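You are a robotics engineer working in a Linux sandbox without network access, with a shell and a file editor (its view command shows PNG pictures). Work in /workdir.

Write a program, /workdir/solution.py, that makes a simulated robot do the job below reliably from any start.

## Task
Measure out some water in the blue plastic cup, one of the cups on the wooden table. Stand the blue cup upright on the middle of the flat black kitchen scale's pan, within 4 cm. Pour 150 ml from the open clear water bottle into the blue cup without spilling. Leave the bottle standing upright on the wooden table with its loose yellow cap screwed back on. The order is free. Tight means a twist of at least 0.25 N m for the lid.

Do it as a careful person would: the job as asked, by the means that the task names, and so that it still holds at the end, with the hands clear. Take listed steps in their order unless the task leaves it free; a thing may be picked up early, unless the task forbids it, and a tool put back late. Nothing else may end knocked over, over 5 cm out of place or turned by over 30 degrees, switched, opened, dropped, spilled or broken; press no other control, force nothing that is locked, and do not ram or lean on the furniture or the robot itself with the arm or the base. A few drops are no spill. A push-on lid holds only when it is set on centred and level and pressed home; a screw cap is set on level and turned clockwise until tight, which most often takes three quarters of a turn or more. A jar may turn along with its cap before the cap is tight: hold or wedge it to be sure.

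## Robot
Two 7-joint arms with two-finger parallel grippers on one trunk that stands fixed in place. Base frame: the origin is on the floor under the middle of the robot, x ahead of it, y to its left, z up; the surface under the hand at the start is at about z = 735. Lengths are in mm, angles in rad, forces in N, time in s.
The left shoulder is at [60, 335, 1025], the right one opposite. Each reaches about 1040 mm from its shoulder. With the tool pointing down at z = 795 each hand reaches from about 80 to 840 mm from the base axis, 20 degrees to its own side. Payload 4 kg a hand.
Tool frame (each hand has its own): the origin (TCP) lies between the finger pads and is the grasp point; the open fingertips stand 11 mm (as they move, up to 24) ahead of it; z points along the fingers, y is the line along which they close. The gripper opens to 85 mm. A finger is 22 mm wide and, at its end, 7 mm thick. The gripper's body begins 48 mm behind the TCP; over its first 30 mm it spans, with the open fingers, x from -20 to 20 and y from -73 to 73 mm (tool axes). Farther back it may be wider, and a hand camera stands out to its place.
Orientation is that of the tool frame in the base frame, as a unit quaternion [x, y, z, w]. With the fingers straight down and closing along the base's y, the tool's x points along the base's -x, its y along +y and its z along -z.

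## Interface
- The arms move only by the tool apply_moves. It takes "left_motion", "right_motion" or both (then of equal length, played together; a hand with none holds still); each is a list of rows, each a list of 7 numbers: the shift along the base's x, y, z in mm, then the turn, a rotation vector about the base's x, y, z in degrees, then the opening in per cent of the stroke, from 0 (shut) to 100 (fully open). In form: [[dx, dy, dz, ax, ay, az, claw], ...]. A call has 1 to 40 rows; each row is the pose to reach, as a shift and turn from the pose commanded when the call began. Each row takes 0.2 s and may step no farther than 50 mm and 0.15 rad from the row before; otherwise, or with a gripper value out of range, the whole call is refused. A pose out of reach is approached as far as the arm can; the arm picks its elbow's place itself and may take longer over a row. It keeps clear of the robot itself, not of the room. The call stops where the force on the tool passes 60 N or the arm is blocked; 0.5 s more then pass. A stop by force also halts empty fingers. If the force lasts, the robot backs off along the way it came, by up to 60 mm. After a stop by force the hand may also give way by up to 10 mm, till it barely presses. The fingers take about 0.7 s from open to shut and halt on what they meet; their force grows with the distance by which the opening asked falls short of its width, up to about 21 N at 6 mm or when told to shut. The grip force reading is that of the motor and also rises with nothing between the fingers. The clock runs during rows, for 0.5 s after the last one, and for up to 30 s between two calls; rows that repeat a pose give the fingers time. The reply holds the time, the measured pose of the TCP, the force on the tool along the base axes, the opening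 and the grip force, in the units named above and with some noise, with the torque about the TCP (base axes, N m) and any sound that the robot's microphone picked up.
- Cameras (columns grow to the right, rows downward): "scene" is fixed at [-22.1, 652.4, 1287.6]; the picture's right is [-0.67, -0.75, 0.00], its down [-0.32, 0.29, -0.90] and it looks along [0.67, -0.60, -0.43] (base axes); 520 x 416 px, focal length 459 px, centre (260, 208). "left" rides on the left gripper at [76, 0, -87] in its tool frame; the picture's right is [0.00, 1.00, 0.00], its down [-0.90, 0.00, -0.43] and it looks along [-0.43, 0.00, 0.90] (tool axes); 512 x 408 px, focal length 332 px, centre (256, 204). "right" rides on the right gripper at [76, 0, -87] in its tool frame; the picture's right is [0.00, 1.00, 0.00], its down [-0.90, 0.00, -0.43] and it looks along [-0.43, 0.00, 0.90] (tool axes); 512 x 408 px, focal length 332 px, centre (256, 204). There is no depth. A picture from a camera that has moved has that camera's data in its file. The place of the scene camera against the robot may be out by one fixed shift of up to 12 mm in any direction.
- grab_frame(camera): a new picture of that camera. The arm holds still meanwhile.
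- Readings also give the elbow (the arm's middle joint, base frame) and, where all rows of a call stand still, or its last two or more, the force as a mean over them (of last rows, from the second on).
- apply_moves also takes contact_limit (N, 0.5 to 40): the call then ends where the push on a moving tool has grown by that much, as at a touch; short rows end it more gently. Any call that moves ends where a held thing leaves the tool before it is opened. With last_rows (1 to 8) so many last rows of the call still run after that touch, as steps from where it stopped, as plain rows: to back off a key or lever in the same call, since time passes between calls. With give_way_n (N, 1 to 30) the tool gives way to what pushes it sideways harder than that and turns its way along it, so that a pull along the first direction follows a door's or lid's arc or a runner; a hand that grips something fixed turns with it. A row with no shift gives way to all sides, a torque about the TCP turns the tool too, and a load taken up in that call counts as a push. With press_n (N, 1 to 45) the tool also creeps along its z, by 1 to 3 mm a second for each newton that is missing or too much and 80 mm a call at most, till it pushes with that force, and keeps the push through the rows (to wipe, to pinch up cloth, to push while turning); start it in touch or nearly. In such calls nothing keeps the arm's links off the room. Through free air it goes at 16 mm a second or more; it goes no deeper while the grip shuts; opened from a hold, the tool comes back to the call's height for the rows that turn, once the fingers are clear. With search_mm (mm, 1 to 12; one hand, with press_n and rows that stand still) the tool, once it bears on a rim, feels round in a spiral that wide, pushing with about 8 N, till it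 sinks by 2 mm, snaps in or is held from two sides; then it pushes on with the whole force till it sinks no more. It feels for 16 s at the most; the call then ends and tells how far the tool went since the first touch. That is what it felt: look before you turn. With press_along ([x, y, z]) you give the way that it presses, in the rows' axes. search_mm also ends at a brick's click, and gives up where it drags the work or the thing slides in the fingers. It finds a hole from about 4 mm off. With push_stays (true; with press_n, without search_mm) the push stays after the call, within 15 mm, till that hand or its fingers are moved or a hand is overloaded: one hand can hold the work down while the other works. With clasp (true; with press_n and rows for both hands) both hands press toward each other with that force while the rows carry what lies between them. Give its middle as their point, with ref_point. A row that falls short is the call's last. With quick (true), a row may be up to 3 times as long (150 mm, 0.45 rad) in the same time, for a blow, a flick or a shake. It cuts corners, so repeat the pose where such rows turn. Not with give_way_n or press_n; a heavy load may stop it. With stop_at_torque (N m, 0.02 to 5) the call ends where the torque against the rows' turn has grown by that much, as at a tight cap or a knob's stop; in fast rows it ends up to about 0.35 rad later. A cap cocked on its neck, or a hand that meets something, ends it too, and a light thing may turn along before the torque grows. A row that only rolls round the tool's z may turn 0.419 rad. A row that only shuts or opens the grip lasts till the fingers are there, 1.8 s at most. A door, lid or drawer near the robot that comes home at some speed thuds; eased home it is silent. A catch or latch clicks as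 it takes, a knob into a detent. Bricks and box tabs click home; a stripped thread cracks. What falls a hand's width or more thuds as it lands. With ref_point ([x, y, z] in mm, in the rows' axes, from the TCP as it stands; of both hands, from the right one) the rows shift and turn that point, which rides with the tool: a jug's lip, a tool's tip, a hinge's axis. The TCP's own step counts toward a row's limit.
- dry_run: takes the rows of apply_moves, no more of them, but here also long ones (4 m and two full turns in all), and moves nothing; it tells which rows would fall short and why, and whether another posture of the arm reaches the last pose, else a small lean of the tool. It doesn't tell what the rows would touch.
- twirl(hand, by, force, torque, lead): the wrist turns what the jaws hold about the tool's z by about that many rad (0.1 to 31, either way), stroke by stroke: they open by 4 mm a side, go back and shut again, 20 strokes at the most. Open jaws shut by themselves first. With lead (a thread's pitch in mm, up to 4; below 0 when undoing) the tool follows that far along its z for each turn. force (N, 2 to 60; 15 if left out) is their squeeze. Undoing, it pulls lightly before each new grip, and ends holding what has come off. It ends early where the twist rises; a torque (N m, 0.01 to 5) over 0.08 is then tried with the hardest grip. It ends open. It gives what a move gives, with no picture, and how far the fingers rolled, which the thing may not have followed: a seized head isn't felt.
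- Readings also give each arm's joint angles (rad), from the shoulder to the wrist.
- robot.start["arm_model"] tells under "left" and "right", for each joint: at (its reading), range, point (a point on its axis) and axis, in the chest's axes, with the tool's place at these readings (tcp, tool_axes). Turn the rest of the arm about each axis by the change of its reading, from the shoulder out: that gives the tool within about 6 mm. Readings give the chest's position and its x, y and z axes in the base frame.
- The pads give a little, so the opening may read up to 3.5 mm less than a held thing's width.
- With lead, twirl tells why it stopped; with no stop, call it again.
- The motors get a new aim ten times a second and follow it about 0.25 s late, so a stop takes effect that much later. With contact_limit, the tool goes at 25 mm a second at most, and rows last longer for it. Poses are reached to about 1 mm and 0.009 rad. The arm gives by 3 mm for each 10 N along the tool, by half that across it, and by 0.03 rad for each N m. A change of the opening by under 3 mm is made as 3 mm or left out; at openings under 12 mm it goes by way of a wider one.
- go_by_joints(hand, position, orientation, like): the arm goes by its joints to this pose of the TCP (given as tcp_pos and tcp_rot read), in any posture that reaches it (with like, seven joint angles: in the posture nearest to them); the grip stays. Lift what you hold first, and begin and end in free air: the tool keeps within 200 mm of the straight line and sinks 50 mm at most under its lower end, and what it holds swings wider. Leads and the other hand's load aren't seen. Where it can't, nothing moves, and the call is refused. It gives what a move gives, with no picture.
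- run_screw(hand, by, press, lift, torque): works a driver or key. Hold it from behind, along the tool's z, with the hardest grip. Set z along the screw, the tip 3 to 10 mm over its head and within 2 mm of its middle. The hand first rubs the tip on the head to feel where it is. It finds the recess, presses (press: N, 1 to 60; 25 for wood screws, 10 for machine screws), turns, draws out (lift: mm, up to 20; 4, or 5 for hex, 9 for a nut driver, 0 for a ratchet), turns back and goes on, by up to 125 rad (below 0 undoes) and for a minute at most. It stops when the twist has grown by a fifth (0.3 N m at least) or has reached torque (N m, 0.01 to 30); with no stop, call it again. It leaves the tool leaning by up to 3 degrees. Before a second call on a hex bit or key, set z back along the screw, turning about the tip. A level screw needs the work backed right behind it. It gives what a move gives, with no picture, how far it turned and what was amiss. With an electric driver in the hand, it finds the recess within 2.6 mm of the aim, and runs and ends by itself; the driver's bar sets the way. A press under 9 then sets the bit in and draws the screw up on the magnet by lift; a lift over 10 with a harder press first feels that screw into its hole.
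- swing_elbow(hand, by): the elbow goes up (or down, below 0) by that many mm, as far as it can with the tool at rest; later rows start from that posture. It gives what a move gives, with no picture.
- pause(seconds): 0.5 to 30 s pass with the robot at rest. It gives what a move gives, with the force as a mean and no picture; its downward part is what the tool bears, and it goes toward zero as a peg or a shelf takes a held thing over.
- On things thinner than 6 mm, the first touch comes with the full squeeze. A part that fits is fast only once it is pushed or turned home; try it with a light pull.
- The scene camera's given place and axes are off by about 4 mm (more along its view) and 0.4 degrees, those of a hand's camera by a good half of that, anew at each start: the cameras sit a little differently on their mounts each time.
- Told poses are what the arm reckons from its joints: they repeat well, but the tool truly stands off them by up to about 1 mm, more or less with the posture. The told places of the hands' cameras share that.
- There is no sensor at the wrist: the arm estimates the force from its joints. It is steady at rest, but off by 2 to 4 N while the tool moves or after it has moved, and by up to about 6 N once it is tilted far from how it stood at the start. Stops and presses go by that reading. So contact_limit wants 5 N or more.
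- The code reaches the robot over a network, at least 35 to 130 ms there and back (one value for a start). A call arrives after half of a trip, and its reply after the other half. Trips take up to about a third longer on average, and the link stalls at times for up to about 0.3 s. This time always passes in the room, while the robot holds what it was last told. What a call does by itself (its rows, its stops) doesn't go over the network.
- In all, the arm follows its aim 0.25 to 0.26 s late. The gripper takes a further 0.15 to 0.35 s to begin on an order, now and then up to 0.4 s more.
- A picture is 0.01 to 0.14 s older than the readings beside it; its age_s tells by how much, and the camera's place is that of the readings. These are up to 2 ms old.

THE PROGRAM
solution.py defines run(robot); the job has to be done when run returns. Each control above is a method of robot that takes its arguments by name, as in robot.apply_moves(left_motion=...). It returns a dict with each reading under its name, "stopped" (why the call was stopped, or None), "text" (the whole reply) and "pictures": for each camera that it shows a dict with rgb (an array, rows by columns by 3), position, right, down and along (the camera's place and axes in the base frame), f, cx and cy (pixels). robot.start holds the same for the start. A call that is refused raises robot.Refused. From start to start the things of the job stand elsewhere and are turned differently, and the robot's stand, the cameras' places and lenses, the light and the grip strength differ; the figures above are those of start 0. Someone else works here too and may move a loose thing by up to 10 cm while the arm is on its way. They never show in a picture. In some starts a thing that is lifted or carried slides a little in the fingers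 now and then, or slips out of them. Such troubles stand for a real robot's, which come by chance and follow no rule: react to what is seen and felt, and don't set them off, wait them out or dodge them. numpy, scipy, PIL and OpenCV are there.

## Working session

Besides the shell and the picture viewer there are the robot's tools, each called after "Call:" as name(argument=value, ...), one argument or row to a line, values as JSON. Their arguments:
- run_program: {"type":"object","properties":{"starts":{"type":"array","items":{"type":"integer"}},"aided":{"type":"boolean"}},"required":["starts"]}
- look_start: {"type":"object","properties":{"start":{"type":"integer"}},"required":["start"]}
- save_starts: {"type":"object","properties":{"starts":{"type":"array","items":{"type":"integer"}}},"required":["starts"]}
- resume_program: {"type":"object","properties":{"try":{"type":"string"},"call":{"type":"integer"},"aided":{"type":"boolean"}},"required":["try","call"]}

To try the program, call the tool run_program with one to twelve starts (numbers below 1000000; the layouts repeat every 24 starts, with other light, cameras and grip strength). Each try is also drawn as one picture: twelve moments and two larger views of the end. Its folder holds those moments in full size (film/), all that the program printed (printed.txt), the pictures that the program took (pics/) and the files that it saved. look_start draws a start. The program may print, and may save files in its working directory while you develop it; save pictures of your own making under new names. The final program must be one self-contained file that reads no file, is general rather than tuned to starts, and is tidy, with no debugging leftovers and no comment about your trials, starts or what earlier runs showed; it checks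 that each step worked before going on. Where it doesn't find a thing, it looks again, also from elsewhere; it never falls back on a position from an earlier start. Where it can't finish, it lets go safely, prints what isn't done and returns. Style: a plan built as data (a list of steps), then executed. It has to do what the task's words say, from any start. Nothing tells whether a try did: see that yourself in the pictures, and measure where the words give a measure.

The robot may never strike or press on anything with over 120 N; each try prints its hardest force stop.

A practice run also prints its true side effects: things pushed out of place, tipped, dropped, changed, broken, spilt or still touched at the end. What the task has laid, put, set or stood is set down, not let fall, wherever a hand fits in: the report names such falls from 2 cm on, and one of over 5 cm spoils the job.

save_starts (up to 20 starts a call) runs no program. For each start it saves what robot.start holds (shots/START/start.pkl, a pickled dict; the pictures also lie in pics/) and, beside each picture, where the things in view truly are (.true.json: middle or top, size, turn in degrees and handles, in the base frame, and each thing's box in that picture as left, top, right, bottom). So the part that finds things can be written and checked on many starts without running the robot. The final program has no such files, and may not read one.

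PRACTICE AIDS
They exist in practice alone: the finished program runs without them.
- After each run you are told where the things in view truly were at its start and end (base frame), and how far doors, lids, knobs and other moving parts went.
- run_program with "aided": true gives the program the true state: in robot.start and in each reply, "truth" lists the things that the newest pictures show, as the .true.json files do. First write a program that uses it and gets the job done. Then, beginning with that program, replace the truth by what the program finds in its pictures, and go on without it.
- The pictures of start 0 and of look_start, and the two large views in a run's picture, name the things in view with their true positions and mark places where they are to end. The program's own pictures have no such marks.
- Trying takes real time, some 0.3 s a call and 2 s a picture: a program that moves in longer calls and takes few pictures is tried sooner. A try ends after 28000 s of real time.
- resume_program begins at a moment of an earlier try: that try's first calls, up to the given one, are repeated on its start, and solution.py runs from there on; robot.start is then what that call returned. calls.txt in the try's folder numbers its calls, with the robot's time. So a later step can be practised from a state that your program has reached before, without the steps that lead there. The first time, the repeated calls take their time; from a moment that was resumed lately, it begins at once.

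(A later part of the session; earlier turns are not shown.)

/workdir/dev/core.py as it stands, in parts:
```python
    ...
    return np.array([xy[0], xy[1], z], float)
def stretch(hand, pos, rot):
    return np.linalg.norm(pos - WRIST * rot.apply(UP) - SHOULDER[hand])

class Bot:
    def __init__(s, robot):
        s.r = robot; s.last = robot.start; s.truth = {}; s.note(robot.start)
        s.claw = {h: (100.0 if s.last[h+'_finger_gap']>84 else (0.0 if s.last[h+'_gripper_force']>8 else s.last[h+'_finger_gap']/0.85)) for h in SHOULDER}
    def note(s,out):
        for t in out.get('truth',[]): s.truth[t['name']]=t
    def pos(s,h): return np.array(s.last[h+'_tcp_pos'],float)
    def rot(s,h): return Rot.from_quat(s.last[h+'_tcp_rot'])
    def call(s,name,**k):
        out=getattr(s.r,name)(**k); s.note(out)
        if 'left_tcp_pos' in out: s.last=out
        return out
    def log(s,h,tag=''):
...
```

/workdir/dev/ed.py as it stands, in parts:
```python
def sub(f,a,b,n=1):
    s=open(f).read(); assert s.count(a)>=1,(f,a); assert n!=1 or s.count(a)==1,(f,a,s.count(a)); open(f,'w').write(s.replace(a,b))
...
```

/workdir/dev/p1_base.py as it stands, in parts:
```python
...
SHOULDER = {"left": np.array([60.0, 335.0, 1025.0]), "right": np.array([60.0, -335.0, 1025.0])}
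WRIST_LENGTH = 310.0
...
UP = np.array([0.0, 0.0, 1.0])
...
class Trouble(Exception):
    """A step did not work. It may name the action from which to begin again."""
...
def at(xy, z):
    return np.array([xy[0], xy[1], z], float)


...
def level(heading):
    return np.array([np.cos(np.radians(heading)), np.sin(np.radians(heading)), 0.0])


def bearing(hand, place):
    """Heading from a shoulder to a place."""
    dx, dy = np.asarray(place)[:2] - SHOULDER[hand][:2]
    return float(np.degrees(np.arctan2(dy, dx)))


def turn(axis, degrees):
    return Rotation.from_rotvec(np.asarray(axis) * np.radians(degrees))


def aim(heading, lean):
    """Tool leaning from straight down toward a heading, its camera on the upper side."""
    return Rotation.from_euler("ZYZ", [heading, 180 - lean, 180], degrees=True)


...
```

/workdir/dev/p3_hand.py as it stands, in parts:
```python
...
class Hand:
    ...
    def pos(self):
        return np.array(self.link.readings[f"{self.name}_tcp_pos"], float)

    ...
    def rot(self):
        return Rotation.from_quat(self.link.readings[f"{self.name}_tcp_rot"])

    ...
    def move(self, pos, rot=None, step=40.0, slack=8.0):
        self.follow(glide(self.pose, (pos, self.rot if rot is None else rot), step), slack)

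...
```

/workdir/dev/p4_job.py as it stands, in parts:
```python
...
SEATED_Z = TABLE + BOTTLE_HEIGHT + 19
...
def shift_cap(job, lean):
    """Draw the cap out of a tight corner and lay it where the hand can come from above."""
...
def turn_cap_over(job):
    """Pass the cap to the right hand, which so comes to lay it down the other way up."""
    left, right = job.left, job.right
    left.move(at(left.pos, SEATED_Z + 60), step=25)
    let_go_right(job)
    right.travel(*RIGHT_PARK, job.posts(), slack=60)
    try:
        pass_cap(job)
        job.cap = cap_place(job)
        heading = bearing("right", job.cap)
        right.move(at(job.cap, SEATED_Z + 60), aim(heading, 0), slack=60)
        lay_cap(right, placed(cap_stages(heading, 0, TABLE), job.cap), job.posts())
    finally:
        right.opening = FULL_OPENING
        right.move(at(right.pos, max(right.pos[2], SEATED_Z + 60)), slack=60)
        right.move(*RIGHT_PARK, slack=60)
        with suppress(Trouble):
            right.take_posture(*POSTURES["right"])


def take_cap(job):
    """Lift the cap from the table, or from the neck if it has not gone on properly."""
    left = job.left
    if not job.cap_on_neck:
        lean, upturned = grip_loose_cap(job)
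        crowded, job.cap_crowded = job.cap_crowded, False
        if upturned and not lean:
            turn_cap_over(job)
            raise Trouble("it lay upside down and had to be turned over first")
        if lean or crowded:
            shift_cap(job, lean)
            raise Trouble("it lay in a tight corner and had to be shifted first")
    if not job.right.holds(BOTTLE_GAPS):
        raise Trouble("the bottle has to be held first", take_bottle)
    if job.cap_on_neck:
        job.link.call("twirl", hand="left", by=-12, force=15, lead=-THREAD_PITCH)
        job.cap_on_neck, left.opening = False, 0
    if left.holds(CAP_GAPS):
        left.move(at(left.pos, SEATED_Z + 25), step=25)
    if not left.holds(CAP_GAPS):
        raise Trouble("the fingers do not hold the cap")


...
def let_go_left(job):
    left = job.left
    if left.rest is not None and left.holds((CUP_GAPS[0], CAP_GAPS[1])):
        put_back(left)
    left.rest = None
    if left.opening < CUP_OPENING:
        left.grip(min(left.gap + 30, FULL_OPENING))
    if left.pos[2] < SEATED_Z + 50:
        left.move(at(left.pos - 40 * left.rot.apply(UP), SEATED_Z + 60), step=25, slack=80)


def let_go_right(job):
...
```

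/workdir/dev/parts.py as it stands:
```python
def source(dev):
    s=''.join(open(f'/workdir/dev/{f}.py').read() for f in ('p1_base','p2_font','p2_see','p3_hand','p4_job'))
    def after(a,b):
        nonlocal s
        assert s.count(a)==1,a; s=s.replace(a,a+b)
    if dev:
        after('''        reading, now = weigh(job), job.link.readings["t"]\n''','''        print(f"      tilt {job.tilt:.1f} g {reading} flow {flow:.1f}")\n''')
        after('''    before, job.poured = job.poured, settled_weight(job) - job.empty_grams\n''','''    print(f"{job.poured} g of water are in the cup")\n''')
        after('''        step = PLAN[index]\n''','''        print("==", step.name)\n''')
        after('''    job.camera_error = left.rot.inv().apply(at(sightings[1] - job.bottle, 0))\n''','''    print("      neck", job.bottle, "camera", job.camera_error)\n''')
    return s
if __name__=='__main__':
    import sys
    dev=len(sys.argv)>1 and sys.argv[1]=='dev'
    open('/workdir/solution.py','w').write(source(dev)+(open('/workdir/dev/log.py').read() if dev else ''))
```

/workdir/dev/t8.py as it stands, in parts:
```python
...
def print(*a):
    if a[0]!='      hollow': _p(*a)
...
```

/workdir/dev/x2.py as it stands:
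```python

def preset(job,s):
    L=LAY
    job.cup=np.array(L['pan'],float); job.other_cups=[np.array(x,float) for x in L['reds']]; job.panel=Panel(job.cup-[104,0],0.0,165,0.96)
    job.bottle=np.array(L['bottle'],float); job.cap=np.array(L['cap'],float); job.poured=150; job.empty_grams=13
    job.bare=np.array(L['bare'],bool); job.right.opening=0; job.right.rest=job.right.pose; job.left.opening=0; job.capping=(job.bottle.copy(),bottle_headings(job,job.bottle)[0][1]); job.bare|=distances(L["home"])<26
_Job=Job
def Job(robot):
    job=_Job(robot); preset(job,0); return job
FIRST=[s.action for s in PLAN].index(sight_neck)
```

```bash
cd /workdir/dev; cat p1_base.py p3_hand.py
```

```text
"""Stand the blue cup on the kitchen scale, pour 150 ml into it and cap the bottle again.

The left hand carries the cup, reads the scale and screws the cap on; the right hand
works the bottle. Lengths are in mm and angles in degrees, in the base frame.
"""
import re
from collections import namedtuple
from contextlib import suppress
from functools import cached_property, lru_cache

import cv2
import numpy as np
from scipy.spatial.transform import Rotation

# ---------------------------------------------------------------- the job and its things

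WANTED_G = 150
SHORTFALL_G, LEEWAY_G = 4, 10
CAP_TORQUE, LEAST_TORQUE = 0.45, 0.3

TABLE = 735.0
PAN = TABLE + 18
PANEL_SIZE = (60.0, 24.5)
PANEL_TO_PAN = np.array([104.0, 0.0])
PAN_TO_SCALE, SCALE_SIZE = np.array([-18.0, 0.0]), np.array([184.0, 146.0])
CUP_HEIGHT, CUP_RADIUS, CUP_FOOT_RADIUS = 120.0, 48.5, 30.0
RIM_HEIGHT, RIM_RADIUS = 118.5, 47.0
WALL_SLANT = 11.0
BOTTLE_HEIGHT, BOTTLE_RADIUS, MOUTH_RADIUS = 213.0, 32.0, 13.0
RING_HEIGHT, RING_RADIUS = 198.0, 15.0
BOTTLE_DEPTHS, BOTTLE_RADII = [0, 13, 14, 22, 78, 213], [13, 13, 17, 17, 32, 32]
CAP_HEIGHT, CAP_RADIUS, THREAD_PITCH = 13.0, 16.0, 3.0

# ---------------------------------------------------------------- the robot

SHOULDER = {"left": np.array([60.0, 335.0, 1025.0]), "right": np.array([60.0, -335.0, 1025.0])}
WRIST_LENGTH = 310.0
STRETCHES, STRAINS = [200, 255, 330, 712, 725, 925], [300, 22, 0, 0, 13, 1000]
FULL_OPENING = 85.0
CAMERA_PLACE, CAMERA_SIGHT = np.array([76.0, 0.0, -87.0]), np.array([-0.43, 0.0, 0.90])
UP = np.array([0.0, 0.0, 1.0])

# Balls (x, y, z, radius in tool axes) that cover a hand with its cameras and wrist.
HAND_BALLS = np.array([
    [0, -55, -55, 22], [0, 55, -55, 22], [0, 0, -70, 25], [0, 0, -110, 42], [0, 0, -155, 48],
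    [0, 0, -205, 48], [0, 0, -255, 48], [0, 0, -310, 55], [80, 0, -97, 32],
    [62, -25, -165, 30], [62, 25, -165, 30]], float)


class Trouble(Exception):
    """A step did not work. It may name the action from which to begin again."""

    def __init__(self, reason, fallback=None):
        super().__init__(reason)
        self.fallback = fallback


class Knock(Trouble):
    """An arm has run into something."""


# ---------------------------------------------------------------- geometry

def at(xy, z):
    return np.array([xy[0], xy[1], z], float)


def apart(a, b):
    """Distance between two places as seen from above."""
    return float(np.hypot(a[0] - b[0], a[1] - b[1]))


def level(heading):
    return np.array([np.cos(np.radians(heading)), np.sin(np.radians(heading)), 0.0])


def bearing(hand, place):
    """Heading from a shoulder to a place."""
    dx, dy = np.asarray(place)[:2] - SHOULDER[hand][:2]
    return float(np.degrees(np.arctan2(dy, dx)))


def turn(axis, degrees):
    return Rotation.from_rotvec(np.asarray(axis) * np.radians(degrees))


def aim(heading, lean):
    """Tool leaning from straight down toward a heading, its camera on the upper side."""
    return Rotation.from_euler("ZYZ", [heading, 180 - lean, 180], degrees=True)


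def halfway(first, second):
    return Rotation.from_rotvec((second * first.inv()).as_rotvec() / 2) * first


def strain(hand, pos, rot):
    """How badly a pose folds or stretches the arm, by the wrist's distance from the shoulder."""
    return np.interp(np.linalg.norm(pos - WRIST_LENGTH * rot.apply(UP) - SHOULDER[hand]), STRETCHES, STRAINS)


def hand_balls(pos, rot, gap):
    fingers = [[0, side * (gap / 2 + out), z, r] for side in (-1, 1)
               for out, z, r in ((4, 10, 11), (10, -22, 16))]
    balls = np.vstack([HAND_BALLS, fingers])
    return np.column_stack([pos + rot.apply(balls[:, :3]), balls[:, 3]])


def room(pos, rot, gap, posts):
    """Least clearance between a hand and upright posts, each given as x, y, top, radius."""
    if not len(posts):
        return np.inf
    balls, posts = hand_balls(pos, rot, gap)[:, None], np.asarray(posts, float)[None]
    aside = np.linalg.norm(balls[..., :2] - posts[..., :2], axis=-1) - posts[..., 3]
    above = balls[..., 2] - posts[..., 2]
    return float((np.hypot(np.maximum(aside, 0), np.maximum(above, 0)) - balls[..., 3]).min())


def detour(start, goal, posts, width):
    """A point to pass on the way, so that a thing of this radius keeps off the posts."""
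    start, goal = np.asarray(start)[:2], np.asarray(goal)[:2]
    offsets = np.mgrid[-240:241:20, -240:241:20].reshape(2, -1).T
    vias = (start + goal) / 2 + offsets
    share = np.linspace(0, 1, 25)[:, None, None]
    path = np.concatenate([start + share * (vias - start), goal + share * (vias - goal)])
    cost = (np.linalg.norm(vias - start, axis=1) + np.linalg.norm(vias - goal, axis=1)
            + 0.05 * np.linalg.norm(offsets, axis=1))
    for post in posts:
        wanted = min(post[3] + width, apart(post, start), apart(post, goal))
        nearest = np.linalg.norm(path - np.asarray(post[:2]), axis=-1).min(axis=0)
        cost += 30 * np.maximum(wanted - nearest, 0)
    return vias[cost.argmin()]



# ---------------------------------------------------------------- moving

def glide(start, goal, step=40.0, swing=7.0):
    """Poses of a straight move that starts and ends gently, at most so many mm and degrees apart."""
    shift, twist = goal[0] - start[0], (goal[1] * start[1].inv()).as_rotvec()
    rows = 1.5 * max(np.linalg.norm(shift) / step, np.degrees(np.linalg.norm(twist)) / swing)
    share = np.linspace(0, 1, max(int(np.ceil(rows)), 1) + 1)[1:]
    return [(start[0] + part * shift, Rotation.from_rotvec(part * twist) * start[1])
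            for part in share ** 2 * (3 - 2 * share)]


def route(poses, step=40.0, swing=7.0):
    return [pose for start, goal in zip(poses, poses[1:]) for pose in glide(start, goal, step, swing)]


class Link:
    """The robot with its newest readings."""

    def __init__(self, robot):
        self.robot, self.readings = robot, robot.start

    def call(self, control, **arguments):
        try:
            reply = getattr(self.robot, control)(**arguments)
        except self.robot.Refused as refusal:
            raise Trouble(f"{control} was refused: {refusal}") from refusal
        if "left_tcp_pos" in reply:
            self.readings = reply
        return reply


class Hand:
    """One arm with its gripper and its camera."""

    def __init__(self, link, name):
        self.link, self.name = link, name
        self.opening = FULL_OPENING
        self.rest = None  # the pose in which what it holds would stand on something

    @property
    def pos(self):
        return np.array(self.link.readings[f"{self.name}_tcp_pos"], float)

    @property
    def rot(self):
        return Rotation.from_quat(self.link.readings[f"{self.name}_tcp_rot"])

    @property
    def pose(self):
        return self.pos, self.rot

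    @property
    def gap(self):
        return self.link.readings[f"{self.name}_finger_gap"]

    def holds(self, widths):
        return self.opening == 0 and widths[0] < self.gap < widths[1]

    def posts(self):
        return [(x, y, z + radius, radius) for x, y, z, radius in hand_balls(*self.pose, self.gap)]

    def look(self):
        picture = self.link.call("grab_frame", camera=self.name)["pictures"][self.name]
        return View(picture, *self.pose, self.gap)

    def motion(self, poses):
        """Poses as the rows of a call."""
        here, undo, claw = self.pos, self.rot.inv(), 100 * self.opening / FULL_OPENING
        rows = [[*(pos - here), *(rot * undo).as_rotvec(degrees=True), claw] for pos, rot in poses]
        return {f"{self.name}_motion": np.array(rows).tolist()}

    def reaches(self, poses):
        return not self.link.call("dry_run", **self.motion(poses)).get(f"{self.name} hand would fall short")

    def play(self, poses, **options):
        """Run through poses, one to a row. Tells why the robot stopped, if it did."""
        for first in range(0, len(poses), 40):
            stopped = self.link.call("apply_moves", **self.motion(poses[first:first + 40]), **options)["stopped"]
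            if stopped:
                return stopped
        return None

    def follow(self, poses, slack=8.0):
        stopped = self.play(poses)
        if stopped:
            raise Knock(stopped) if re.search("blocked|passed its limit", stopped) else Trouble(stopped)
        if np.linalg.norm(self.pos - poses[-1][0]) > slack:
            raise Trouble(f"the {self.name} hand fell short of its aim")

    def move(self, pos, rot=None, step=40.0, slack=8.0):
        self.follow(glide(self.pose, (pos, self.rot if rot is None else rot), step), slack)

    def travel(self, pos, rot, posts, slack=8.0):
        """Move to a pose by the lowest way that keeps the hand off the posts."""
        def least_room(poses):
            return min(room(*pose, self.opening, posts) for pose in poses)

        wanted = min(30.0, least_room([self.pose, (pos, rot)]) - 2)
        ways = [[self.pose, (pos, rot)]]
        for z in (max(self.pos[2], pos[2]), TABLE + 290, TABLE + 350):
            ways.append([self.pose, (at(self.pos, max(z, self.pos[2])), self.rot),
                         (at(pos, max(z, pos[2])), rot), (pos, rot)])
        routes = [route(way) for way in ways]
        self.follow(max(routes, key=lambda poses: min(least_room(poses), wanted)), slack)

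    def grip(self, opening):
        self.opening = opening
        self.play([self.pose] * 2)

    def lower(self, z):
        """Go down slowly to a height, or until something bears. Tells whether it did."""
        start = self.pos
        rows = int(np.ceil(max(start[2] - z, 1) / 4))
        poses = [(at(start, height), self.rot) for height in np.linspace(start[2], z, rows + 1)[1:]]
        return self.play(poses, contact_limit=6) is not None

    def set_down(self, z, beyond):
        """Lower what is held to where it should bear. A touch well above that has to come twice."""
        for _ in range(4):
            before = self.pos[2]
            if not self.lower(z - beyond):
                return False
            if self.pos[2] < z + 12 or self.pos[2] > before - 2:
                break
        return True

    def take_posture(self, pos, rot, joints):
        self.link.call("go_by_joints", hand=self.name, position=list(pos),
                       orientation=rot.as_quat().tolist(), like=joints)
        if np.linalg.norm(self.pos - pos) > 20:
            raise Trouble(f"the {self.name} arm did not reach its working posture")
```

```bash
cd /workdir/dev; sed -n 335,522p p4_job.py; cat x14.py; cat mkres2.py; cat build.sh
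```

```text
        job.link.call("pause", seconds=0.5)
    raise Trouble("the scale shows no steady weight")


def weigh_empty_cup(job):
    find_watch_pose(job)
    check_cup(job)
    if job.empty_grams is None:
        job.empty_grams = settled_weight(job)


# ---------------------------------------------------------------- the bottle

BOTTLE_GAPS = (50.0, 70.0)
GRIP_HEIGHT = 80.0
BOTTLE_LEAN = 70.0
BOTTLE_LIFT = 60.0
POUR_HEADING = 5.0
DRY_TILT, RUNNING_TILT, MOST_TILT = 45.0, 70.0, 112.0
DASH_G = 12


def bottle_stages(heading):
    """The way in to a grip round the bottle's body."""
    return [((TABLE + GRIP_HEIGHT + up) * UP - back * level(heading), aim(heading, BOTTLE_LEAN))
            for back, up in ((78, 180), (74, 130), (68, 85), (60, 45), (42, 14), (2, 0))]


def bottle_headings(job, xy):
    """The right hand's headings for a bottle that stands here, each with its hardship, best first."""
    options = []
    for heading in range(-20, 121, 5):
        poses = placed(bottle_stages(heading)[2:], xy)
        swing = heading - bearing("right", xy)
        options.append((hardship("right", poses, FULL_OPENING, job.posts(bottle=False))
                        + 0.1 * abs(swing) + 3 * max(-10 - swing, 0), heading))
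    return sorted(options)


def plan_bottle(job):
    """The best way in to the bottle that the arm can follow."""
    plans = [bottle_stages(heading) for _, heading in bottle_headings(job, job.bottle)[:4]]
    for stages in plans:
        if job.right.reaches(placed(stages, job.bottle)):
            return stages
    return plans[0]


def take_bottle(job):
    left, right = job.left, job.right
    clear_hands(job)
    reset_left_arm(job, job.bottle)
    job.bottle = seek(job, "bottle", find_neck, job.bottle, TABLE + RING_HEIGHT)
    for _ in range(4):
        stages = plan_bottle(job)
        right.travel(*placed(stages, job.bottle)[0], job.posts(), slack=40)
        job.bottle, arrived = close_in(right, stages, job.bottle, lambda near: find_neck(left.look(), near, 150))
        if arrived:
            break
    else:
        raise Trouble("the bottle does not stay in one place")
    right.grip(0)
    right.rest = right.pose
    job.bare |= distances(job.bottle) < BOTTLE_RADIUS + 8
    if right.holds(BOTTLE_GAPS):
        right.move(right.pos + BOTTLE_LIFT * UP, step=15)
    if not right.holds(BOTTLE_GAPS):
        raise Trouble("the fingers do not hold the bottle")


def check_hold(job):
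    """The neck comes into the view of the holding hand's camera only if the bottle slides down."""
    right = job.right
    if not right.holds(BOTTLE_GAPS):
        raise Trouble("the bottle is slipping from the fingers")
    sunk = np.mgrid[-14:23:3, -12:13:2, -76:-20:1.5].reshape(3, -1).T + (RING_HEIGHT - GRIP_HEIGHT) * UP
    if shows_collar(right.look(), sunk, right.rot * aim(0, BOTTLE_LEAN).inv()):
        raise Trouble("the bottle has slid down in the fingers")


def carry_bottle(job, pos, rot, watchful=True):
    """Carry the bottle in short legs, so that it is not dragged along if it slides down."""
    right = job.right
    via = detour(right.pos, pos, job.posts(bottle=False), BOTTLE_RADIUS + 25)
    midway = at(via, (right.pos[2] + pos[2]) / 2), halfway(right.rot, rot)
    try:
        for pose in route([right.pose, midway, (pos, rot)], step=50, swing=14):
            if watchful:
                check_hold(job)
            right.move(*pose, step=25)
    finally:
        job.bottle = right.pos[:2]


def pour_pose(cup, tilt):
    """The right hand's pose at a tilt: the lip low over the cup, the bottle clear of its rim."""
    ahead, across = level(POUR_HEADING), level(POUR_HEADING + 90)
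    sine, cosine = np.sin(np.radians(tilt)), np.cos(np.radians(tilt))
    lip = np.interp(tilt, [0, DRY_TILT, 90], [-115, -20, -13])
    depths = np.linspace(0, BOTTLE_HEIGHT, 72)
    bulges = np.interp(depths, BOTTLE_DEPTHS, BOTTLE_RADII) - MOUTH_RADIUS
    floors = np.where(lip - depths * sine + bulges * cosine > -62, PAN + CUP_HEIGHT + 16, TABLE + BOTTLE_LIFT)
    lip_z = max((floors + depths * cosine + bulges * sine).max(), PAN + CUP_HEIGHT + 32)
    axis, side = sine * across + cosine * UP, cosine * across - sine * UP
    pos = (at(cup, lip_z) + lip * across - 7 * ahead
           - MOUTH_RADIUS * side - (BOTTLE_HEIGHT - GRIP_HEIGHT) * axis)
    return pos, turn(ahead, -tilt) * aim(POUR_HEADING, BOTTLE_LEAN)


def tilt_through(job, tilts):
    job.tilt = tilts[-1]
    job.right.follow([pour_pose(job.cup, tilt) for tilt in tilts])


def tilt_to(job, tilt, step=3.0):
    rows = max(int(np.ceil(abs(tilt - job.tilt) / step)), 1)
    tilt_through(job, np.linspace(job.tilt, tilt, rows + 1)[1:])


def trickle(job):
    """Tilt the bottle by the display, ever more slowly, until the weight is about made up."""
    tilt_to(job, job.brink - 2)
    grams, flow, clock = job.empty_grams + job.poured, 0.0, job.link.readings["t"]
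    period, running = 1.0, False
    while job.tilt < MOST_TILT:
        missing = job.empty_grams + WANTED_G - grams
        if missing <= flow * (period / 2 + 0.2) or (flow < 1.5 and missing <= DASH_G):
            return
        running |= flow > 1.5
        if not running and job.tilt < RUNNING_TILT:
            check_hold(job)
        wanted = np.clip(missing / 4, 4, 12)
        step = np.clip(0.08 * (wanted - flow) + flow * period / 22, -1.0, 1.0) if running else 2.0
        tilt_to(job, job.tilt + step)
        reading, now = weigh(job), job.link.readings["t"]
        if reading is None or not grams - 6 < reading < grams + 50:
            return
        period = now - clock
        flow = max(reading - grams, 0) / period
        grams, clock = reading, now
    raise Trouble("the bottle has run dry", stand_bottle)


def add_water(job):
    """Pour what is missing: much as a stream, little as a short dash."""
    if WANTED_G - job.poured > DASH_G:
        try:
            trickle(job)
        finally:
            job.brink = job.tilt
            tilt_to(job, job.tilt - 12, step=6)
    else:
        job.brink += 0.5
        tilt_to(job, job.brink - 6)
        tilt_through(job, job.brink - np.array([3, 1, 0, 0, 0, 0, 4, 8]))
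    before, job.poured = job.poured, settled_weight(job) - job.empty_grams
    if job.poured < before - 5:
        raise Trouble("the weight on the scale has dropped", pour)


def right_bottle(job):
    """Bring the bottle upright from the tilt that the hand has really reached."""
    job.tilt = np.degrees((job.right.rot * aim(POUR_HEADING, BOTTLE_LEAN).inv()).magnitude())
    tilt_to(job, 0.0)


def pour(job):
    if job.poured >= WANTED_G - SHORTFALL_G:
        return
    reset_left_arm(job, job.pan)
    carry_bottle(job, *pour_pose(job.cup, 0))
    job.tilt = 0.0
    job.left.travel(*job.watch_pose, job.posts(bottle=False), slack=20)
    job.poured = settled_weight(job) - job.empty_grams
    check_cup(job)
    try:
        for _ in range(15):
            if job.poured >= WANTED_G - SHORTFALL_G:
                return
            check_hold(job)
            add_water(job)
        raise Trouble("the cup is still short of water")
    finally:
        right_bottle(job)


def capping_place(job):
    """Bare wood on which both hands have room to work on the bottle, and the right hand's heading there."""
def run(robot):
    job=Job(robot); left=job.left; acts=[s.action for s in PLAN]
    def go(first,last):
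        i=acts.index(first); n=0
        while i<=acts.index(last):
            print('==',PLAN[i].name)
            try: PLAN[i].action(job); i+=1
            except Trouble as t:
                print('Could not '+str(t)[:70]); n+=1; i=acts.index(t.fallback or PLAN[i].fallback)
                if n>12: return False
        return True
    if not go(take_cap,take_cap): return
    for off in ((-85,15),(75,-45),(35,-110)):
        _print('offset',off,job.link.readings['t'])
        let_go_right(job); job.right.travel(*RIGHT_PARK,job.posts(),slack=60)
        xy=job.bottle+off; 
        put_back(left); left.grip(60); left.rest=None; let_go_left(job)
        lean=0 if off[0]<0 else 35
        _,st=plan_cap(job,job.cap,[lean]); left.opening=60; left.travel(*placed(st,job.cap)[0],cap_posts(job)); left.follow(route(placed(st,job.cap),step=25)); left.grip(0); left.move(left.pos+60*UP)
        _,st=plan_cap(job,xy,[lean]); left.move(at(left.pos,1000)); left.move(at(placed(st,xy)[0][0],1000),st[0][1],slack=60); lay_cap(left,placed(st,xy),cap_posts(job)); job.cap=xy
        if not go(take_bottle,take_cap): return
    go(seat_cap,check_result)
# mkres2.py start bottle_x bottle_y cap_x cap_y first [xN.py] : resume build with the bottle held
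from tv import *
lay=int(sys.argv[1])%24; L=layout(lay); TM=grid((650,-100),TABLE,400,5.0); bare=np.load(f'bare{lay}.npy')
bare|=np.linalg.norm(TM[...,:2]-L['bottle'],axis=-1)<40
LAY=dict(home=L['cap'].tolist(),pan=L['pan'].tolist(),reds=[r.tolist() for r in L['reds']],cap=[float(sys.argv[4]),float(sys.argv[5])],bottle=[float(sys.argv[2]),float(sys.argv[3])],bare=bare.astype(int).tolist())
import parts; s=parts.source(True)
assert s.count('    index = 0\n')==1
s=s.replace('    index = 0\n','    index = FIRST\n')+f'\nLAY={LAY}\n'+open('/workdir/dev/x2.py').read().replace('index(sight_neck)',f'index({sys.argv[6]})').replace('job.left.opening=0','job.left.opening=0; job.camera_error=np.zeros(3)')+''.join(open(f'/workdir/dev/{x}').read() for x in sys.argv[7:])+open('/workdir/dev/log.py').read()
open('/workdir/solution.py','w').write(s)
#!/bin/bash
cd /workdir/dev
python3 parts.py $1 && python3 -m py_compile ../solution.py && wc -l ../solution.py
rm -rf ../__pycache__
```

```bash
cd /workdir/dev; cat p2_see.py; head -12 p2_font.py
```

```text
DIGIT_PITCH = 11.6
TEXT_SIZE = (56, 22)
MOST_GRAMS = 400


class View:
    """A hand camera's picture, with the means to look up places in it."""

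    def __init__(self, picture, pos, rot, gap):
        self.rgb = np.asarray(picture["rgb"], np.float32)
        self.eye = np.asarray(picture["position"], float)
        self.axes = np.array([picture[key] for key in ("right", "down", "along")], float)
        self.focal = picture["f"]
        self.middle = np.array([picture["cx"], picture["cy"]]) - 0.5
        self.hand = pos, rot, gap

    def pixels(self, points):
        local = (points - self.eye) @ self.axes.T
        pixels = self.middle + self.focal * local[..., :2] / np.maximum(local[..., 2:], 1.0)
        return np.clip(pixels, -4000, 4000).astype(np.float32)

    def sample(self, image, points):
        """Values of an image at a 2-D array of places; zero outside the picture."""
        return cv2.remap(image, self.pixels(points), None, cv2.INTER_LINEAR)

    @cached_property
    def clear(self):
        """One wherever the hand's own fingers are not in the way."""
        pos, rot, gap = self.hand
        mask = np.ones(self.rgb.shape[:2], np.float32)
        inner = gap / 2 - 2
        tip = np.interp(gap, [0, 50, 85], [26, 23, 14])
        for side in (-1, 1):
            for half, ys, zs in ((13, (inner, inner + 16), (-35, tip)),
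                                 (21, (inner - 4, 76), (-60, tip - 42))):
                box = np.array([[x, side * y, z] for x in (-half, half) for y in ys for z in zs])
                hull = cv2.convexHull(self.pixels(pos + rot.apply(box)).astype(np.int32))
                cv2.fillConvexPoly(mask, hull, 0.0)
        return mask

    @cached_property
    def white(self):
        return self.rgb.min(axis=2)

    @cached_property
    def yellow(self):
        red, green, blue = np.moveaxis(self.rgb, 2, 0)
        return np.maximum(green - blue - 0.5 * np.abs(red - green), 0)

    @cached_property
    def tints(self):
        """Logarithms of red over green and of green over blue."""
        red, green, blue = np.moveaxis(np.log(cv2.GaussianBlur(self.rgb, (0, 0), 0.8) + 10), 2, 0)
        return red - green, green - blue

    @cached_property
    def yellow_tint(self):
        warm, golden = self.tints
        return golden - np.abs(warm)

    @cached_property
    def wood(self):
        """One wherever the picture has the colour of the table."""
        warm, golden = self.tints
        rough = (warm > 0.08) & (warm < 0.45) & (golden > 0.2) & (golden < 0.7)
        if rough.sum() < 2000:
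            return np.zeros_like(warm)
        like = ((np.abs(warm - np.median(warm[rough])) < 0.11)
                & (np.abs(golden - np.median(golden[rough])) < 0.17))
        return (like & (self.rgb[..., 0] > 60)) * self.clear


def grid(middle, z, half, step=1.0):
    """Places on a level square: rows run along x and columns along y."""
    ticks = np.arange(-half, half + step / 2, step)
    xs, ys = np.meshgrid(middle[0] + ticks, middle[1] + ticks, indexing="ij")
    return np.dstack([xs, ys, np.full_like(xs, z)])


def band(inner, outer):
    """Kernel that averages over a ring."""
    size = int(np.ceil(outer))
    distance = np.hypot(*np.mgrid[-size:size + 1, -size:size + 1])
    kernel = ((distance >= inner) & (distance <= outer)).astype(np.float32)
    return kernel / kernel.sum()


def peaks(score, places, least, spacing):
    """Places of the best scores, best first."""
    score, found = score.copy(), []
    while len(found) < 5 and score.max() > least:
        found.append(places[np.unravel_index(score.argmax(), score.shape)])
        score[np.linalg.norm(places - found[-1], axis=-1) < spacing] = 0
    return found


def fit_ring(view, image, middle, radius, contrast):
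    """Refine a bright level ring. Gives its middle, its radius and how much of it is borne out."""
    spokes = np.array([level(angle) for angle in range(0, 360, 5)])
    steps = np.arange(-8, 8.01, 0.25)
    design = np.column_stack([spokes[:, :2], np.ones(len(spokes))])
    for _ in range(2):
        places = middle + spokes[:, None] * (radius + steps)[None, :, None]
        profile = cv2.GaussianBlur(view.sample(image, places), (9, 1), 2.0)
        ridge = profile[:, 16:-16] - np.maximum(profile[:, :-32], profile[:, 32:])
        offset = steps[16:-16][ridge.argmax(axis=1)]
        in_view = view.sample(view.clear, places).min(axis=1) > 0.5
        seen = in_view & (ridge.max(axis=1) > contrast)
        weight = seen.astype(float)
        if seen.sum() < 12:
            return middle, radius, 0.0
        for _ in range(8):
            shift = np.linalg.lstsq(design * weight[:, None], offset * weight, rcond=None)[0]
            miss = np.abs(offset - design @ shift)
            weight = seen / np.sqrt(1 + (miss / 0.6) ** 2)
        middle, radius = middle + at(shift, 0), radius + shift[2]
    return middle, radius, np.mean(seen & (miss < 1.3)) / np.clip(1.5 * in_view.mean(), 0.6, 1)


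def find_rings(view, image, near, z, half, radius, contrast):
    """Middles of the bright level rings of one size at one height, clearest first."""
    places = grid(near, z, half + radius + 8)
    chart = cv2.GaussianBlur(view.sample(image, places), (0, 0), 0.7)
    disc = cv2.getStructuringElement(cv2.MORPH_ELLIPSE, (9, 9))
    ridge = np.clip(cv2.morphologyEx(chart, cv2.MORPH_TOPHAT, disc) / (3 * contrast), 0, 1)
    ridge *= view.sample(view.clear, places)
    on, inside, outside = (cv2.filter2D(ridge, -1, band(radius + a, radius + b))
                           for a, b in ((-1.3, 1.3), (-8, -4.5), (4.5, 8)))
    rings = []
    for guess in peaks(on - 0.5 * (inside + outside), places, 0.22, radius) + [at(near, z)]:
        middle, size, share = fit_ring(view, image, guess, radius, contrast)
        leeway = 1.2 + radius * (0.015 + 10 / np.linalg.norm(middle - view.eye))
        if share > 0.4 and abs(size - radius) < leeway and apart(middle, near) < half:
            rings.append((share, middle[:2]))
    return [middle for _, middle in sorted(rings, key=lambda ring: -ring[0])]


def blueness(view, xy, foot):
    """How much bluer than its white rim a cup's outer wall is; zero where that is not shown."""
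    spokes = np.array([level(angle) for angle in range(0, 360, 6)])
    heights = np.linspace(25, 100, 10)[:, None, None]
    radii = np.interp(heights, [0, CUP_HEIGHT], [CUP_FOOT_RADIUS, RIM_RADIUS]) - 2
    wall = at(xy, foot) + spokes * radii + UP * heights
    rim = at(xy, foot + RIM_HEIGHT) + spokes[None] * RIM_RADIUS
    sight = view.eye - wall
    at_rim = wall + sight * (foot + CUP_HEIGHT - wall[..., 2:]) / sight[..., 2:]
    shown = ((np.linalg.norm(at_rim[..., :2] - xy, axis=-1) > CUP_RADIUS + 4)
             & ((sight * spokes).sum(axis=-1) > 0.6 * np.linalg.norm(sight[..., :2], axis=-1))
             & (view.sample(view.clear, wall) > 0.9))
    if shown.sum() < 25:
        return 0.0
    golden = view.tints[1]
    return float(np.median(view.sample(golden, rim)) - np.percentile(view.sample(golden, wall)[shown], 30))


def find_cups(view, near, half, foot=TABLE):
    rims = find_rings(view, view.white, near, foot + RIM_HEIGHT, half, RIM_RADIUS, 7.0)
    return [Cup(xy, blueness(view, xy, foot)) for xy in rims]


def find_neck(view, near, half):
    """Where the open bottle stands, by the yellow ring on its neck."""
    rings = find_rings(view, view.yellow, near, TABLE + RING_HEIGHT, half, RING_RADIUS, 7.0)
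    return rings[0] if rings else None


def shows_collar(view, middles, frame):
    """Whether the near side of the neck's ring shows round one of these places, given from the TCP in a frame."""
    arcs = middles[:, None] + [(RING_RADIUS + 1) * level(angle) for angle in range(110, 251, 10)]
    below, on, above = (view.sample(view.yellow_tint, view.hand[0] + (arcs + up * UP) @ frame.as_matrix().T)
                        for up in (-10, -1, 7))
    return np.percentile(on - np.maximum(below, above), 20, axis=1).max() > 0.35


def match_cap(view, outline, foot):
    """Compare an outline's widths with those of the cap as it lies flat and as it stands on its edge."""
    headings = range(0, 180, 10)
    ways = np.array([level(heading)[:2] for heading in headings])
    spans = outline @ ways.T
    middle = (spans.max(axis=0) + spans.min(axis=0)) @ ways / len(ways)
    drift = ways @ (middle - view.eye[:2]) / (view.eye[2] - foot - CAP_HEIGHT / 2)
    along = np.minimum(np.abs(ways @ ways.T), 1)
    flat = 2 * CAP_RADIUS + CAP_HEIGHT * np.abs(drift)
    on_edge = 2 * CAP_RADIUS * np.sqrt(1 - along ** 2 + drift ** 2) + CAP_HEIGHT * along
    misses = np.ptp(spans, axis=0) - np.vstack([flat, on_edge])
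    misfits = 2 * misses.std(axis=1) + 0.5 * np.abs(misses.mean(axis=1))
    misfits[1:] += 2.5  # a flat cap is the likelier
    return misfits.min(), Cap(middle, [None, *headings][misfits.argmin()])


def find_cap(view, near, half, foot=TABLE):
    """The yellow cap, resting at this height."""
    pitch = 0.5 if half < 160 else 1.0
    places = grid(near, foot + CAP_HEIGHT / 2, half + 40, pitch)
    chart = view.sample(view.yellow_tint, places)
    clear = view.sample(view.clear, places)
    found = []
    for threshold in (0.2, 0.27, 0.34, 0.42, 0.55):
        mask = cv2.morphologyEx((chart > threshold).astype(np.uint8), cv2.MORPH_OPEN, np.ones((5, 5)))
        for outline in cv2.findContours(mask, cv2.RETR_EXTERNAL, cv2.CHAIN_APPROX_NONE)[0]:
            area, (columns, rows) = cv2.contourArea(outline), outline[:, 0].T
            if (300 < area * pitch ** 2 < 1600 and clear[rows, columns].min() > 0.5
                    and area > 0.9 * cv2.contourArea(cv2.convexHull(outline))):
                found.append(match_cap(view, places[rows, columns, :2], foot))
    found = [(misfit, cap) for misfit, cap in found if misfit < 8 and apart(cap.xy, near) < half]
    return min(found, key=lambda match: match[0])[1] if found else None


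def hollowness(view, xy, foot):
    """How much darker the cap's middle is than its edge, as it is when the open side is up."""
    spokes = np.array([level(angle) for angle in range(0, 360, 10)])
    places = at(xy, foot + CAP_HEIGHT) + spokes[:, None] * np.arange(0, 19, 0.5)[None, :, None]
    profile = view.sample(view.rgb, places)[..., 1]
    return 1 - np.percentile(profile[:, :20], 25) / np.median(profile[:, 24:].max(axis=1))


def standardised(rows):
    rows = rows - rows.mean(axis=-1, keepdims=True)
    return rows / (np.linalg.norm(rows, axis=-1, keepdims=True) + 1e-6)


@lru_cache(maxsize=None)
def text_templates():
    """The display for each weight, sharp and blurred, at two pixels to the millimetre."""
    lines = [line.split("|")[:-1] for line in FONT.strip("\n").split("\n")]
    glyphs = {char: np.array([[" .+#".index(dot) / 3 for dot in line[i]] for line in lines], np.float32)
              for i, char in enumerate("0123456789g")}
    width, height = 2 * TEXT_SIZE[0], 2 * TEXT_SIZE[1]
    templates = []
    for grams in range(MOST_GRAMS):
        digits = str(grams)
        zoom = 2 * (0.935 if len(digits) == 3 else 1.0)
        left = -((len(digits) + 0.5) * DIGIT_PITCH + 12.7) / 2
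        starts = [i * DIGIT_PITCH - 0.2 for i in range(len(digits))] + [(len(digits) + 0.5) * DIGIT_PITCH]
        text = np.zeros((height, width), np.float32)
        for char, start in zip(digits + "g", starts):
            warp = np.array([[zoom, 0, (left + start + 0.5) * zoom + width / 2 - 0.5],
                             [0, zoom, -9.5 * zoom + height / 2 - 0.5]])
            text += cv2.warpAffine(glyphs[char], warp, (width, height))
        templates.append([cv2.GaussianBlur(text, (0, 0), blur).ravel() for blur in (0.6, 1.6, 2.6)])
    return standardised(np.array(templates))


def read_panel(view, xy, heading):
    """Read the scale's display that lies about here, its text upright toward the heading."""
    width, height = 2 * TEXT_SIZE[0], 2 * TEXT_SIZE[1]
    across = (np.arange(width + 24) - (width + 23) / 2)[None, :, None] / 2
    down = (np.arange(height + 24) - (height + 23) / 2)[:, None, None] / 2
    green = view.sample(view.rgb, at(xy, PAN + 1) + across * level(heading - 90) - down * level(heading))[..., 1]
    ink = 1 - green / (cv2.morphologyEx(green, cv2.MORPH_CLOSE, np.ones((13, 13))) + 1)
    shifts = [(row, column) for row in range(-2, 3) for column in range(-2, 3)]
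    cuts = np.array([ink[12 + r:12 + r + height, 12 + c:12 + c + width].ravel() for r, c in shifts])
    templates = text_templates()
    match = (templates.reshape(-1, width * height) @ standardised(cuts).T).reshape(MOST_GRAMS, -1, len(shifts))
    grams, _, best = np.unravel_index(match.argmax(), match.shape)
    row, column = shifts[best]
    moved = (column * level(heading - 90) - row * level(heading))[:2] / 2
    return Panel(xy + moved, heading, int(grams), float(match.max()))


def find_panel(view, near, half):
    """The scale's display: a bright oblong of the right size that shows a weight."""
    places = grid(near, PAN + 1, half + 40)
    chart = view.sample(view.white, places)
    tried, best = [], None
    for threshold in range(70, 250, 12):
        for outline in cv2.findContours((chart > threshold).astype(np.uint8), cv2.RETR_LIST,
                                        cv2.CHAIN_APPROX_NONE)[0]:
            if not 130 < len(outline) < 260:
                continue
            outline = cv2.convexHull(outline)
            short, long = sorted(cv2.minAreaRect(outline)[1])
            if abs(long + 1 - PANEL_SIZE[0]) > 4 or abs(short + 1 - PANEL_SIZE[1]) > 3.5:
                continue
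            moments = cv2.moments(outline)
            xy = places[0, 0, :2] + np.array([moments["m01"], moments["m10"]]) / moments["m00"]
            if sum(apart(xy, other) < 5 for other in tried) >= 4:
                continue
            tried.append(xy)
            slant = np.degrees(np.arctan2(2 * moments["mu11"], moments["mu20"] - moments["mu02"])) / 2
            for heading in (-slant, 180 - slant):
                panel = read_panel(view, xy, heading)
                if panel.match > 0.75 and (best is None or panel.match > best.match):
                    best = panel
    return best


def pan_middle(panel):
    return panel.xy + turn(UP, panel.heading).apply(at(PANEL_TO_PAN, 0))[:2]


# ---------------------------------------------------------------- seeing

Cup = namedtuple("Cup", "xy blueness")
Cap = namedtuple("Cap", "xy axis")  # the axis has a heading only if the cap stands on its edge
Panel = namedtuple("Panel", "xy heading grams match")

# The scale's digits and its "g", one character to the millimetre.
FONT = """
    .++.    |    ..+     |   .+++.    |   ..++.    |      ...   |  ...+++++  |    .++.    | .++++++++  |   ..++.    |    .++.    |            |
  .#####+   |  .+###.    | .#######.  |  +######.  |     .###.  | .########  |  .######.  | #########+ | .+######.  |  +#####+.  |            |
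 .###..##+  | .#####.    | +##+++###  | +###++###. |     ####.  | +##+....   |  ###++###  | .++++.+##+ | +##+..###. | +###..##+  |            |
```

```bash
cd /workdir/dev; cp p4_job.py p4_v6.txt; cp p3_hand.py p3_v5.txt; cp p1_base.py p1_v5.txt; cat ed.py parts.py; cat > edit9.py <<'E'
from ed import *
sub('p1_base.py','''def strain(hand, pos, rot):
    """How badly a pose folds or stretches the arm, by the wrist's distance from the shoulder."""
    return np.interp(np.linalg.norm(pos - WRIST_LENGTH * rot.apply(UP) - SHOULDER[hand]), STRETCHES, STRAINS)
''','''def stretch(hand, pos, rot):
    """The wrist's distance from the shoulder."""
    return np.linalg.norm(pos - WRIST_LENGTH * rot.apply(UP) - SHOULDER[hand])


def strain(hand, pos, rot):
    """How badly a pose folds or stretches the arm."""
    return np.interp(stretch(hand, pos, rot), STRETCHES, STRAINS)


def eased(hand, pos, rot):
    """A pose with the wrist swung toward the shoulder as far as the arm's length calls for."""
    rots = [turn(level(bearing(hand, pos) - 90), degrees) * rot for degrees in range(0, 41, 2)]
    return pos, next((each for each in rots if stretch(hand, pos, each) < LONGEST_STRETCH), rot)
''')
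sub('p1_base.py','''STRETCHES, STRAINS = [200, 255, 330, 712, 725, 925], [300, 22, 0, 0, 13, 1000]
''','''LONGEST_STRETCH = 725.0
STRETCHES, STRAINS = [200, 255, 330, 712, LONGEST_STRETCH, 925], [300, 22, 0, 0, 13, 1000]
''')
sub('p3_hand.py','''            ways.append([self.pose, (at(self.pos, max(z, self.pos[2])), self.rot),
                         (at(pos, max(z, pos[2])), rot), (pos, rot)])
''','''            ways.append([self.pose, eased(self.name, at(self.pos, max(z, self.pos[2])), self.rot),
                         eased(self.name, at(pos, max(z, pos[2])), rot), (pos, rot)])
''')
sub('p3_hand.py','''    def travel(self, pos, rot, posts, slack=8.0):
''','''    def rise(self, z, back=0.0, slack=8.0):
        """Go up to a height, drawing back along the fingers by so much."""
        self.move(*eased(self.name, at(self.pos - back * self.rot.apply(UP), z), self.rot), step=25, slack=slack)

    def travel(self, pos, rot, posts, slack=8.0):
''')
sub('p4_job.py','''    left.move(at(left.pos, SEATED_Z + 60), step=25)
    let_go_right(job)
''','''    left.rise(SEATED_Z + 60, slack=30)
    let_go_right(job)
''')
sub('p4_job.py','''        right.move(at(right.pos, max(right.pos[2], SEATED_Z + 60)), slack=60)
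''','''        right.rise(max(right.pos[2], SEATED_Z + 60), slack=60)
''')
sub('p4_job.py','''        left.move(at(left.pos, SEATED_Z + 25), step=25)
''','''        left.rise(SEATED_Z + 25)
''')
sub('p4_job.py','''        left.move(at(left.pos - 40 * left.rot.apply(UP), SEATED_Z + 60), step=25, slack=80)
''','''        left.rise(SEATED_Z + 60, back=40, slack=80)
''')
sub('p4_job.py','''        crowded, job.cap_crowded = job.cap_crowded, False
        if upturned and not lean:
            turn_cap_over(job)
            raise Trouble("it lay upside down and had to be turned over first")
        if lean or crowded:
            shift_cap(job, lean)
            raise Trouble("it lay in a tight corner and had to be shifted first")
''','''        if upturned and not lean:
            turn_cap_over(job)
            job.cap_crowded = False
            raise Trouble("it lay upside down and had to be turned over first")
        if lean or job.cap_crowded:
            shift_cap(job, lean)
            job.cap_crowded = False
            raise Trouble("it lay in a tight corner and had to be shifted first")
''')
E
python3 edit9.py; python3 - <<'E'
import sys; sys.path.insert(0,'/workdir/dev')
exec(open('/workdir/dev/p1_base.py').read())
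p=np.array([609,-112,1025.]); r=aim(-39,0)
pp,rr=eased('left',p,r); print(stretch('left',p,r),stretch('left',pp,rr),rr.apply(UP))
E
python3 mkres2.py 120 537 -68 600 70 take_cap x14.py
```

```text
def sub(f,a,b,n=1):
    s=open(f).read(); assert s.count(a)>=1,(f,a); assert n!=1 or s.count(a)==1,(f,a,s.count(a)); open(f,'w').write(s.replace(a,b))
def block(f,start,end,new):
    s=open(f).read(); i=s.index(start); j=s.index(end,i) if end else len(s); open(f,'w').write(s[:i]+new+s[j:])
def source(dev):
    s=''.join(open(f'/workdir/dev/{f}.py').read() for f in ('p1_base','p2_font','p2_see','p3_hand','p4_job'))
    def after(a,b):
        nonlocal s
        assert s.count(a)==1,a; s=s.replace(a,a+b)
    if dev:
        after('''        reading, now = weigh(job), job.link.readings["t"]\n''','''        print(f"      tilt {job.tilt:.1f} g {reading} flow {flow:.1f}")\n''')
        after('''    before, job.poured = job.poured, settled_weight(job) - job.empty_grams\n''','''    print(f"{job.poured} g of water are in the cup")\n''')
        after('''        step = PLAN[index]\n''','''        print("==", step.name)\n''')
        after('''    job.camera_error = left.rot.inv().apply(at(sightings[1] - job.bottle, 0))\n''','''    print("      neck", job.bottle, "camera", job.camera_error)\n''')
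    return s
if __name__=='__main__':
    import sys
    dev=len(sys.argv)>1 and sys.argv[1]=='dev'
    open('/workdir/solution.py','w').write(source(dev)+(open('/workdir/dev/log.py').read() if dev else ''))
772.8583311319093 721.8652933831847 [ 0.13465817 -0.10963971 -0.98480775]
```

Call:
resume_program(
  try="035_start120",
  call=226,
)

```text
start 120: the program ran to its end; ended at 928 s after 474 calls; force stops 0; side effects: none; picture: runs/043_start120/film.png
truly, at the start (base frame, mm): blue plastic cup middle [861.0, 275.0, 795.0], turned 162.0 degrees; kitchen scale pan top [838.0, -20.0, 753.0], turned -90.0 degrees; water bottle middle [523.0, 6.0, 841.0], turned -110.0 degrees; wooden table extension top [764.0, -160.0, 735.0], turned -90.0 degrees; round file middle [484.0, -214.0, 747.0], turned -78.0 degrees; enable button middle [555.0, 574.0, 853.0], slid to -0.0 (shut 0.0, open 4.0); angle bracket middle [500.0, 110.0, 750.0], turned -65.0 degrees; cup marked SPARE middle [710.0, 150.0, 795.0], turned -90.0 degrees; lid middle [600.0, 70.0, 741.0], turned -90.0 degrees
truly, at the end (base frame, mm): blue plastic cup middle [841.0, -20.0, 813.0], turned 110.0 degrees; kitchen scale pan top [838.0, -20.0, 753.0], turned -90.0 degrees; water bottle middle [538.0, -67.0, 841.0], turned -114.0 degrees; wooden table extension top [764.0, -160.0, 735.0], turned -90.0 degrees; lid middle [538.0, -67.0, 945.0], turned -15.0 degrees; cup marked SCREWS middle [540.0, -430.0, 795.0], turned -90.0 degrees; cup marked SPARE middle [710.0, 150.0, 795.0], turned -90.0 degrees; kitchen scale tare button middle [734.0, -75.0, 754.0], slid to -0.0 (shut 0.0, open 2.0); kitchen scale middle [820.0, -20.0, 744.0], turned -90.0 degrees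; round file middle [484.0, -214.0, 747.0], turned -78.0 degrees; sponge middle [720.0, -180.0, 751.0]; circuit board middle [710.0, -350.0, 741.0], turned -90.0 degrees; angle bracket middle [500.0, 110.0, 750.0], turned -65.0 degrees
truly, parts that move: enable button slides from 0 (shut) to 4 (open) mm: -0 at the start, -0 to -0 on the way, -0 at the end; kitchen scale tare button slides from 0 (shut) to 2 (open) mm: -0 at the start, -0 to -0 on the way, -0 at the end
offset (-85, 15) 227.6
Could not it lay in a tight corner and had to be shifted first
offset (75, -45) 383.9
Could not the hand that holds the bottle is in the way
Could not it lay in a tight corner and had to be shifted first
Could not the bottle has to be held first
offset (35, -110) 627.7
Could not the hand that holds the bottle is in the way
Could not it lay in a tight corner and had to be shifted first
Could not the bottle has to be held first
The cap is on the bottle and the cup holds 146 g of water.
```

```bash
cd /workdir/dev; python3 mkres2.py 118 485 -119 530 20 take_cap
```

```text
(no output)
```

Call:
resume_program(
  try="035_start118",
  call=270,
)

```text
start 118: the program ran to its end; ended at 535 s after 157 calls; force stops 0; side effects: none; picture: runs/044_start118/film.png
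truly, at the start (base frame, mm): blue plastic cup middle [710.0, 254.0, 795.0], turned 95.0 degrees; kitchen scale pan top [788.0, -70.0, 753.0], turned -90.0 degrees; water bottle middle [545.0, -182.0, 841.0], turned 122.0 degrees; wooden table extension top [714.0, -210.0, 735.0], turned -90.0 degrees; emergency stop button middle [575.0, 538.0, 1090.0], slid to 0.0 (shut 0.0, open 8.0); enable button middle [505.0, 524.0, 853.0], slid to -0.0 (shut 0.0, open 4.0); round file middle [434.0, -264.0, 747.0], turned -78.0 degrees; solder spool middle [398.0, 613.0, 750.0], turned -90.0 degrees; cup marked SCREWS middle [490.0, -480.0, 795.0], turned -90.0 degrees; cabinet mains switch middle [510.0, 523.0, 762.0], turned to 10.0 degrees (shut -10.0, open 10.0); sponge middle [670.0, -230.0, 751.0]
truly, at the end (base frame, mm): blue plastic cup middle [792.0, -72.0, 813.0], turned 31.0 degrees; water bottle middle [485.0, -119.0, 841.0], turned 140.0 degrees; wooden table extension top [714.0, -210.0, 735.0], turned -90.0 degrees; lid middle [485.0, -119.0, 945.0], turned 140.0 degrees; cup marked SPARE middle [660.0, 100.0, 795.0], turned -90.0 degrees; cup marked SCREWS middle [490.0, -480.0, 795.0], turned -90.0 degrees; kitchen scale tare button middle [684.0, -125.0, 754.0], slid to -0.0 (shut 0.0, open 2.0); kitchen scale middle [770.0, -70.0, 744.0], turned -90.0 degrees; round file middle [434.0, -264.0, 747.0], turned -78.0 degrees; circuit board middle [660.0, -400.0, 741.0], turned -90.0 degrees; sponge middle [670.0, -230.0, 751.0]; angle bracket middle [448.0, 60.0, 750.0], turned -66.0 degrees
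truly, parts that move: emergency stop button slides from 0 (shut) to 8 (open) mm: 0 at the start, 0 to 0 on the way, 0 at the end; enable button slides from 0 (shut) to 4 (open) mm: -0 at the start, -0 to -0 on the way, -0 at the end; cabinet mains switch turns from -10 (shut) to 10 (open) degrees: 10 at the start, 10 to 10 on the way, 10 at the end; kitchen scale tare button slides from 0 (shut) to 2 (open) mm: -0 at the start, -0 to -0 on the way, -0 at the end
Could not pick up the cap: stopped in row 17 (left hand): the held thing left the tool; the commanded pose is now the measured one
Could not pick up the cap: it lay upside down and had to be turned over first
Could not pick up the cap: the bottle has to be held first
The cap is on the bottle and the cup holds 147 g of water.
```

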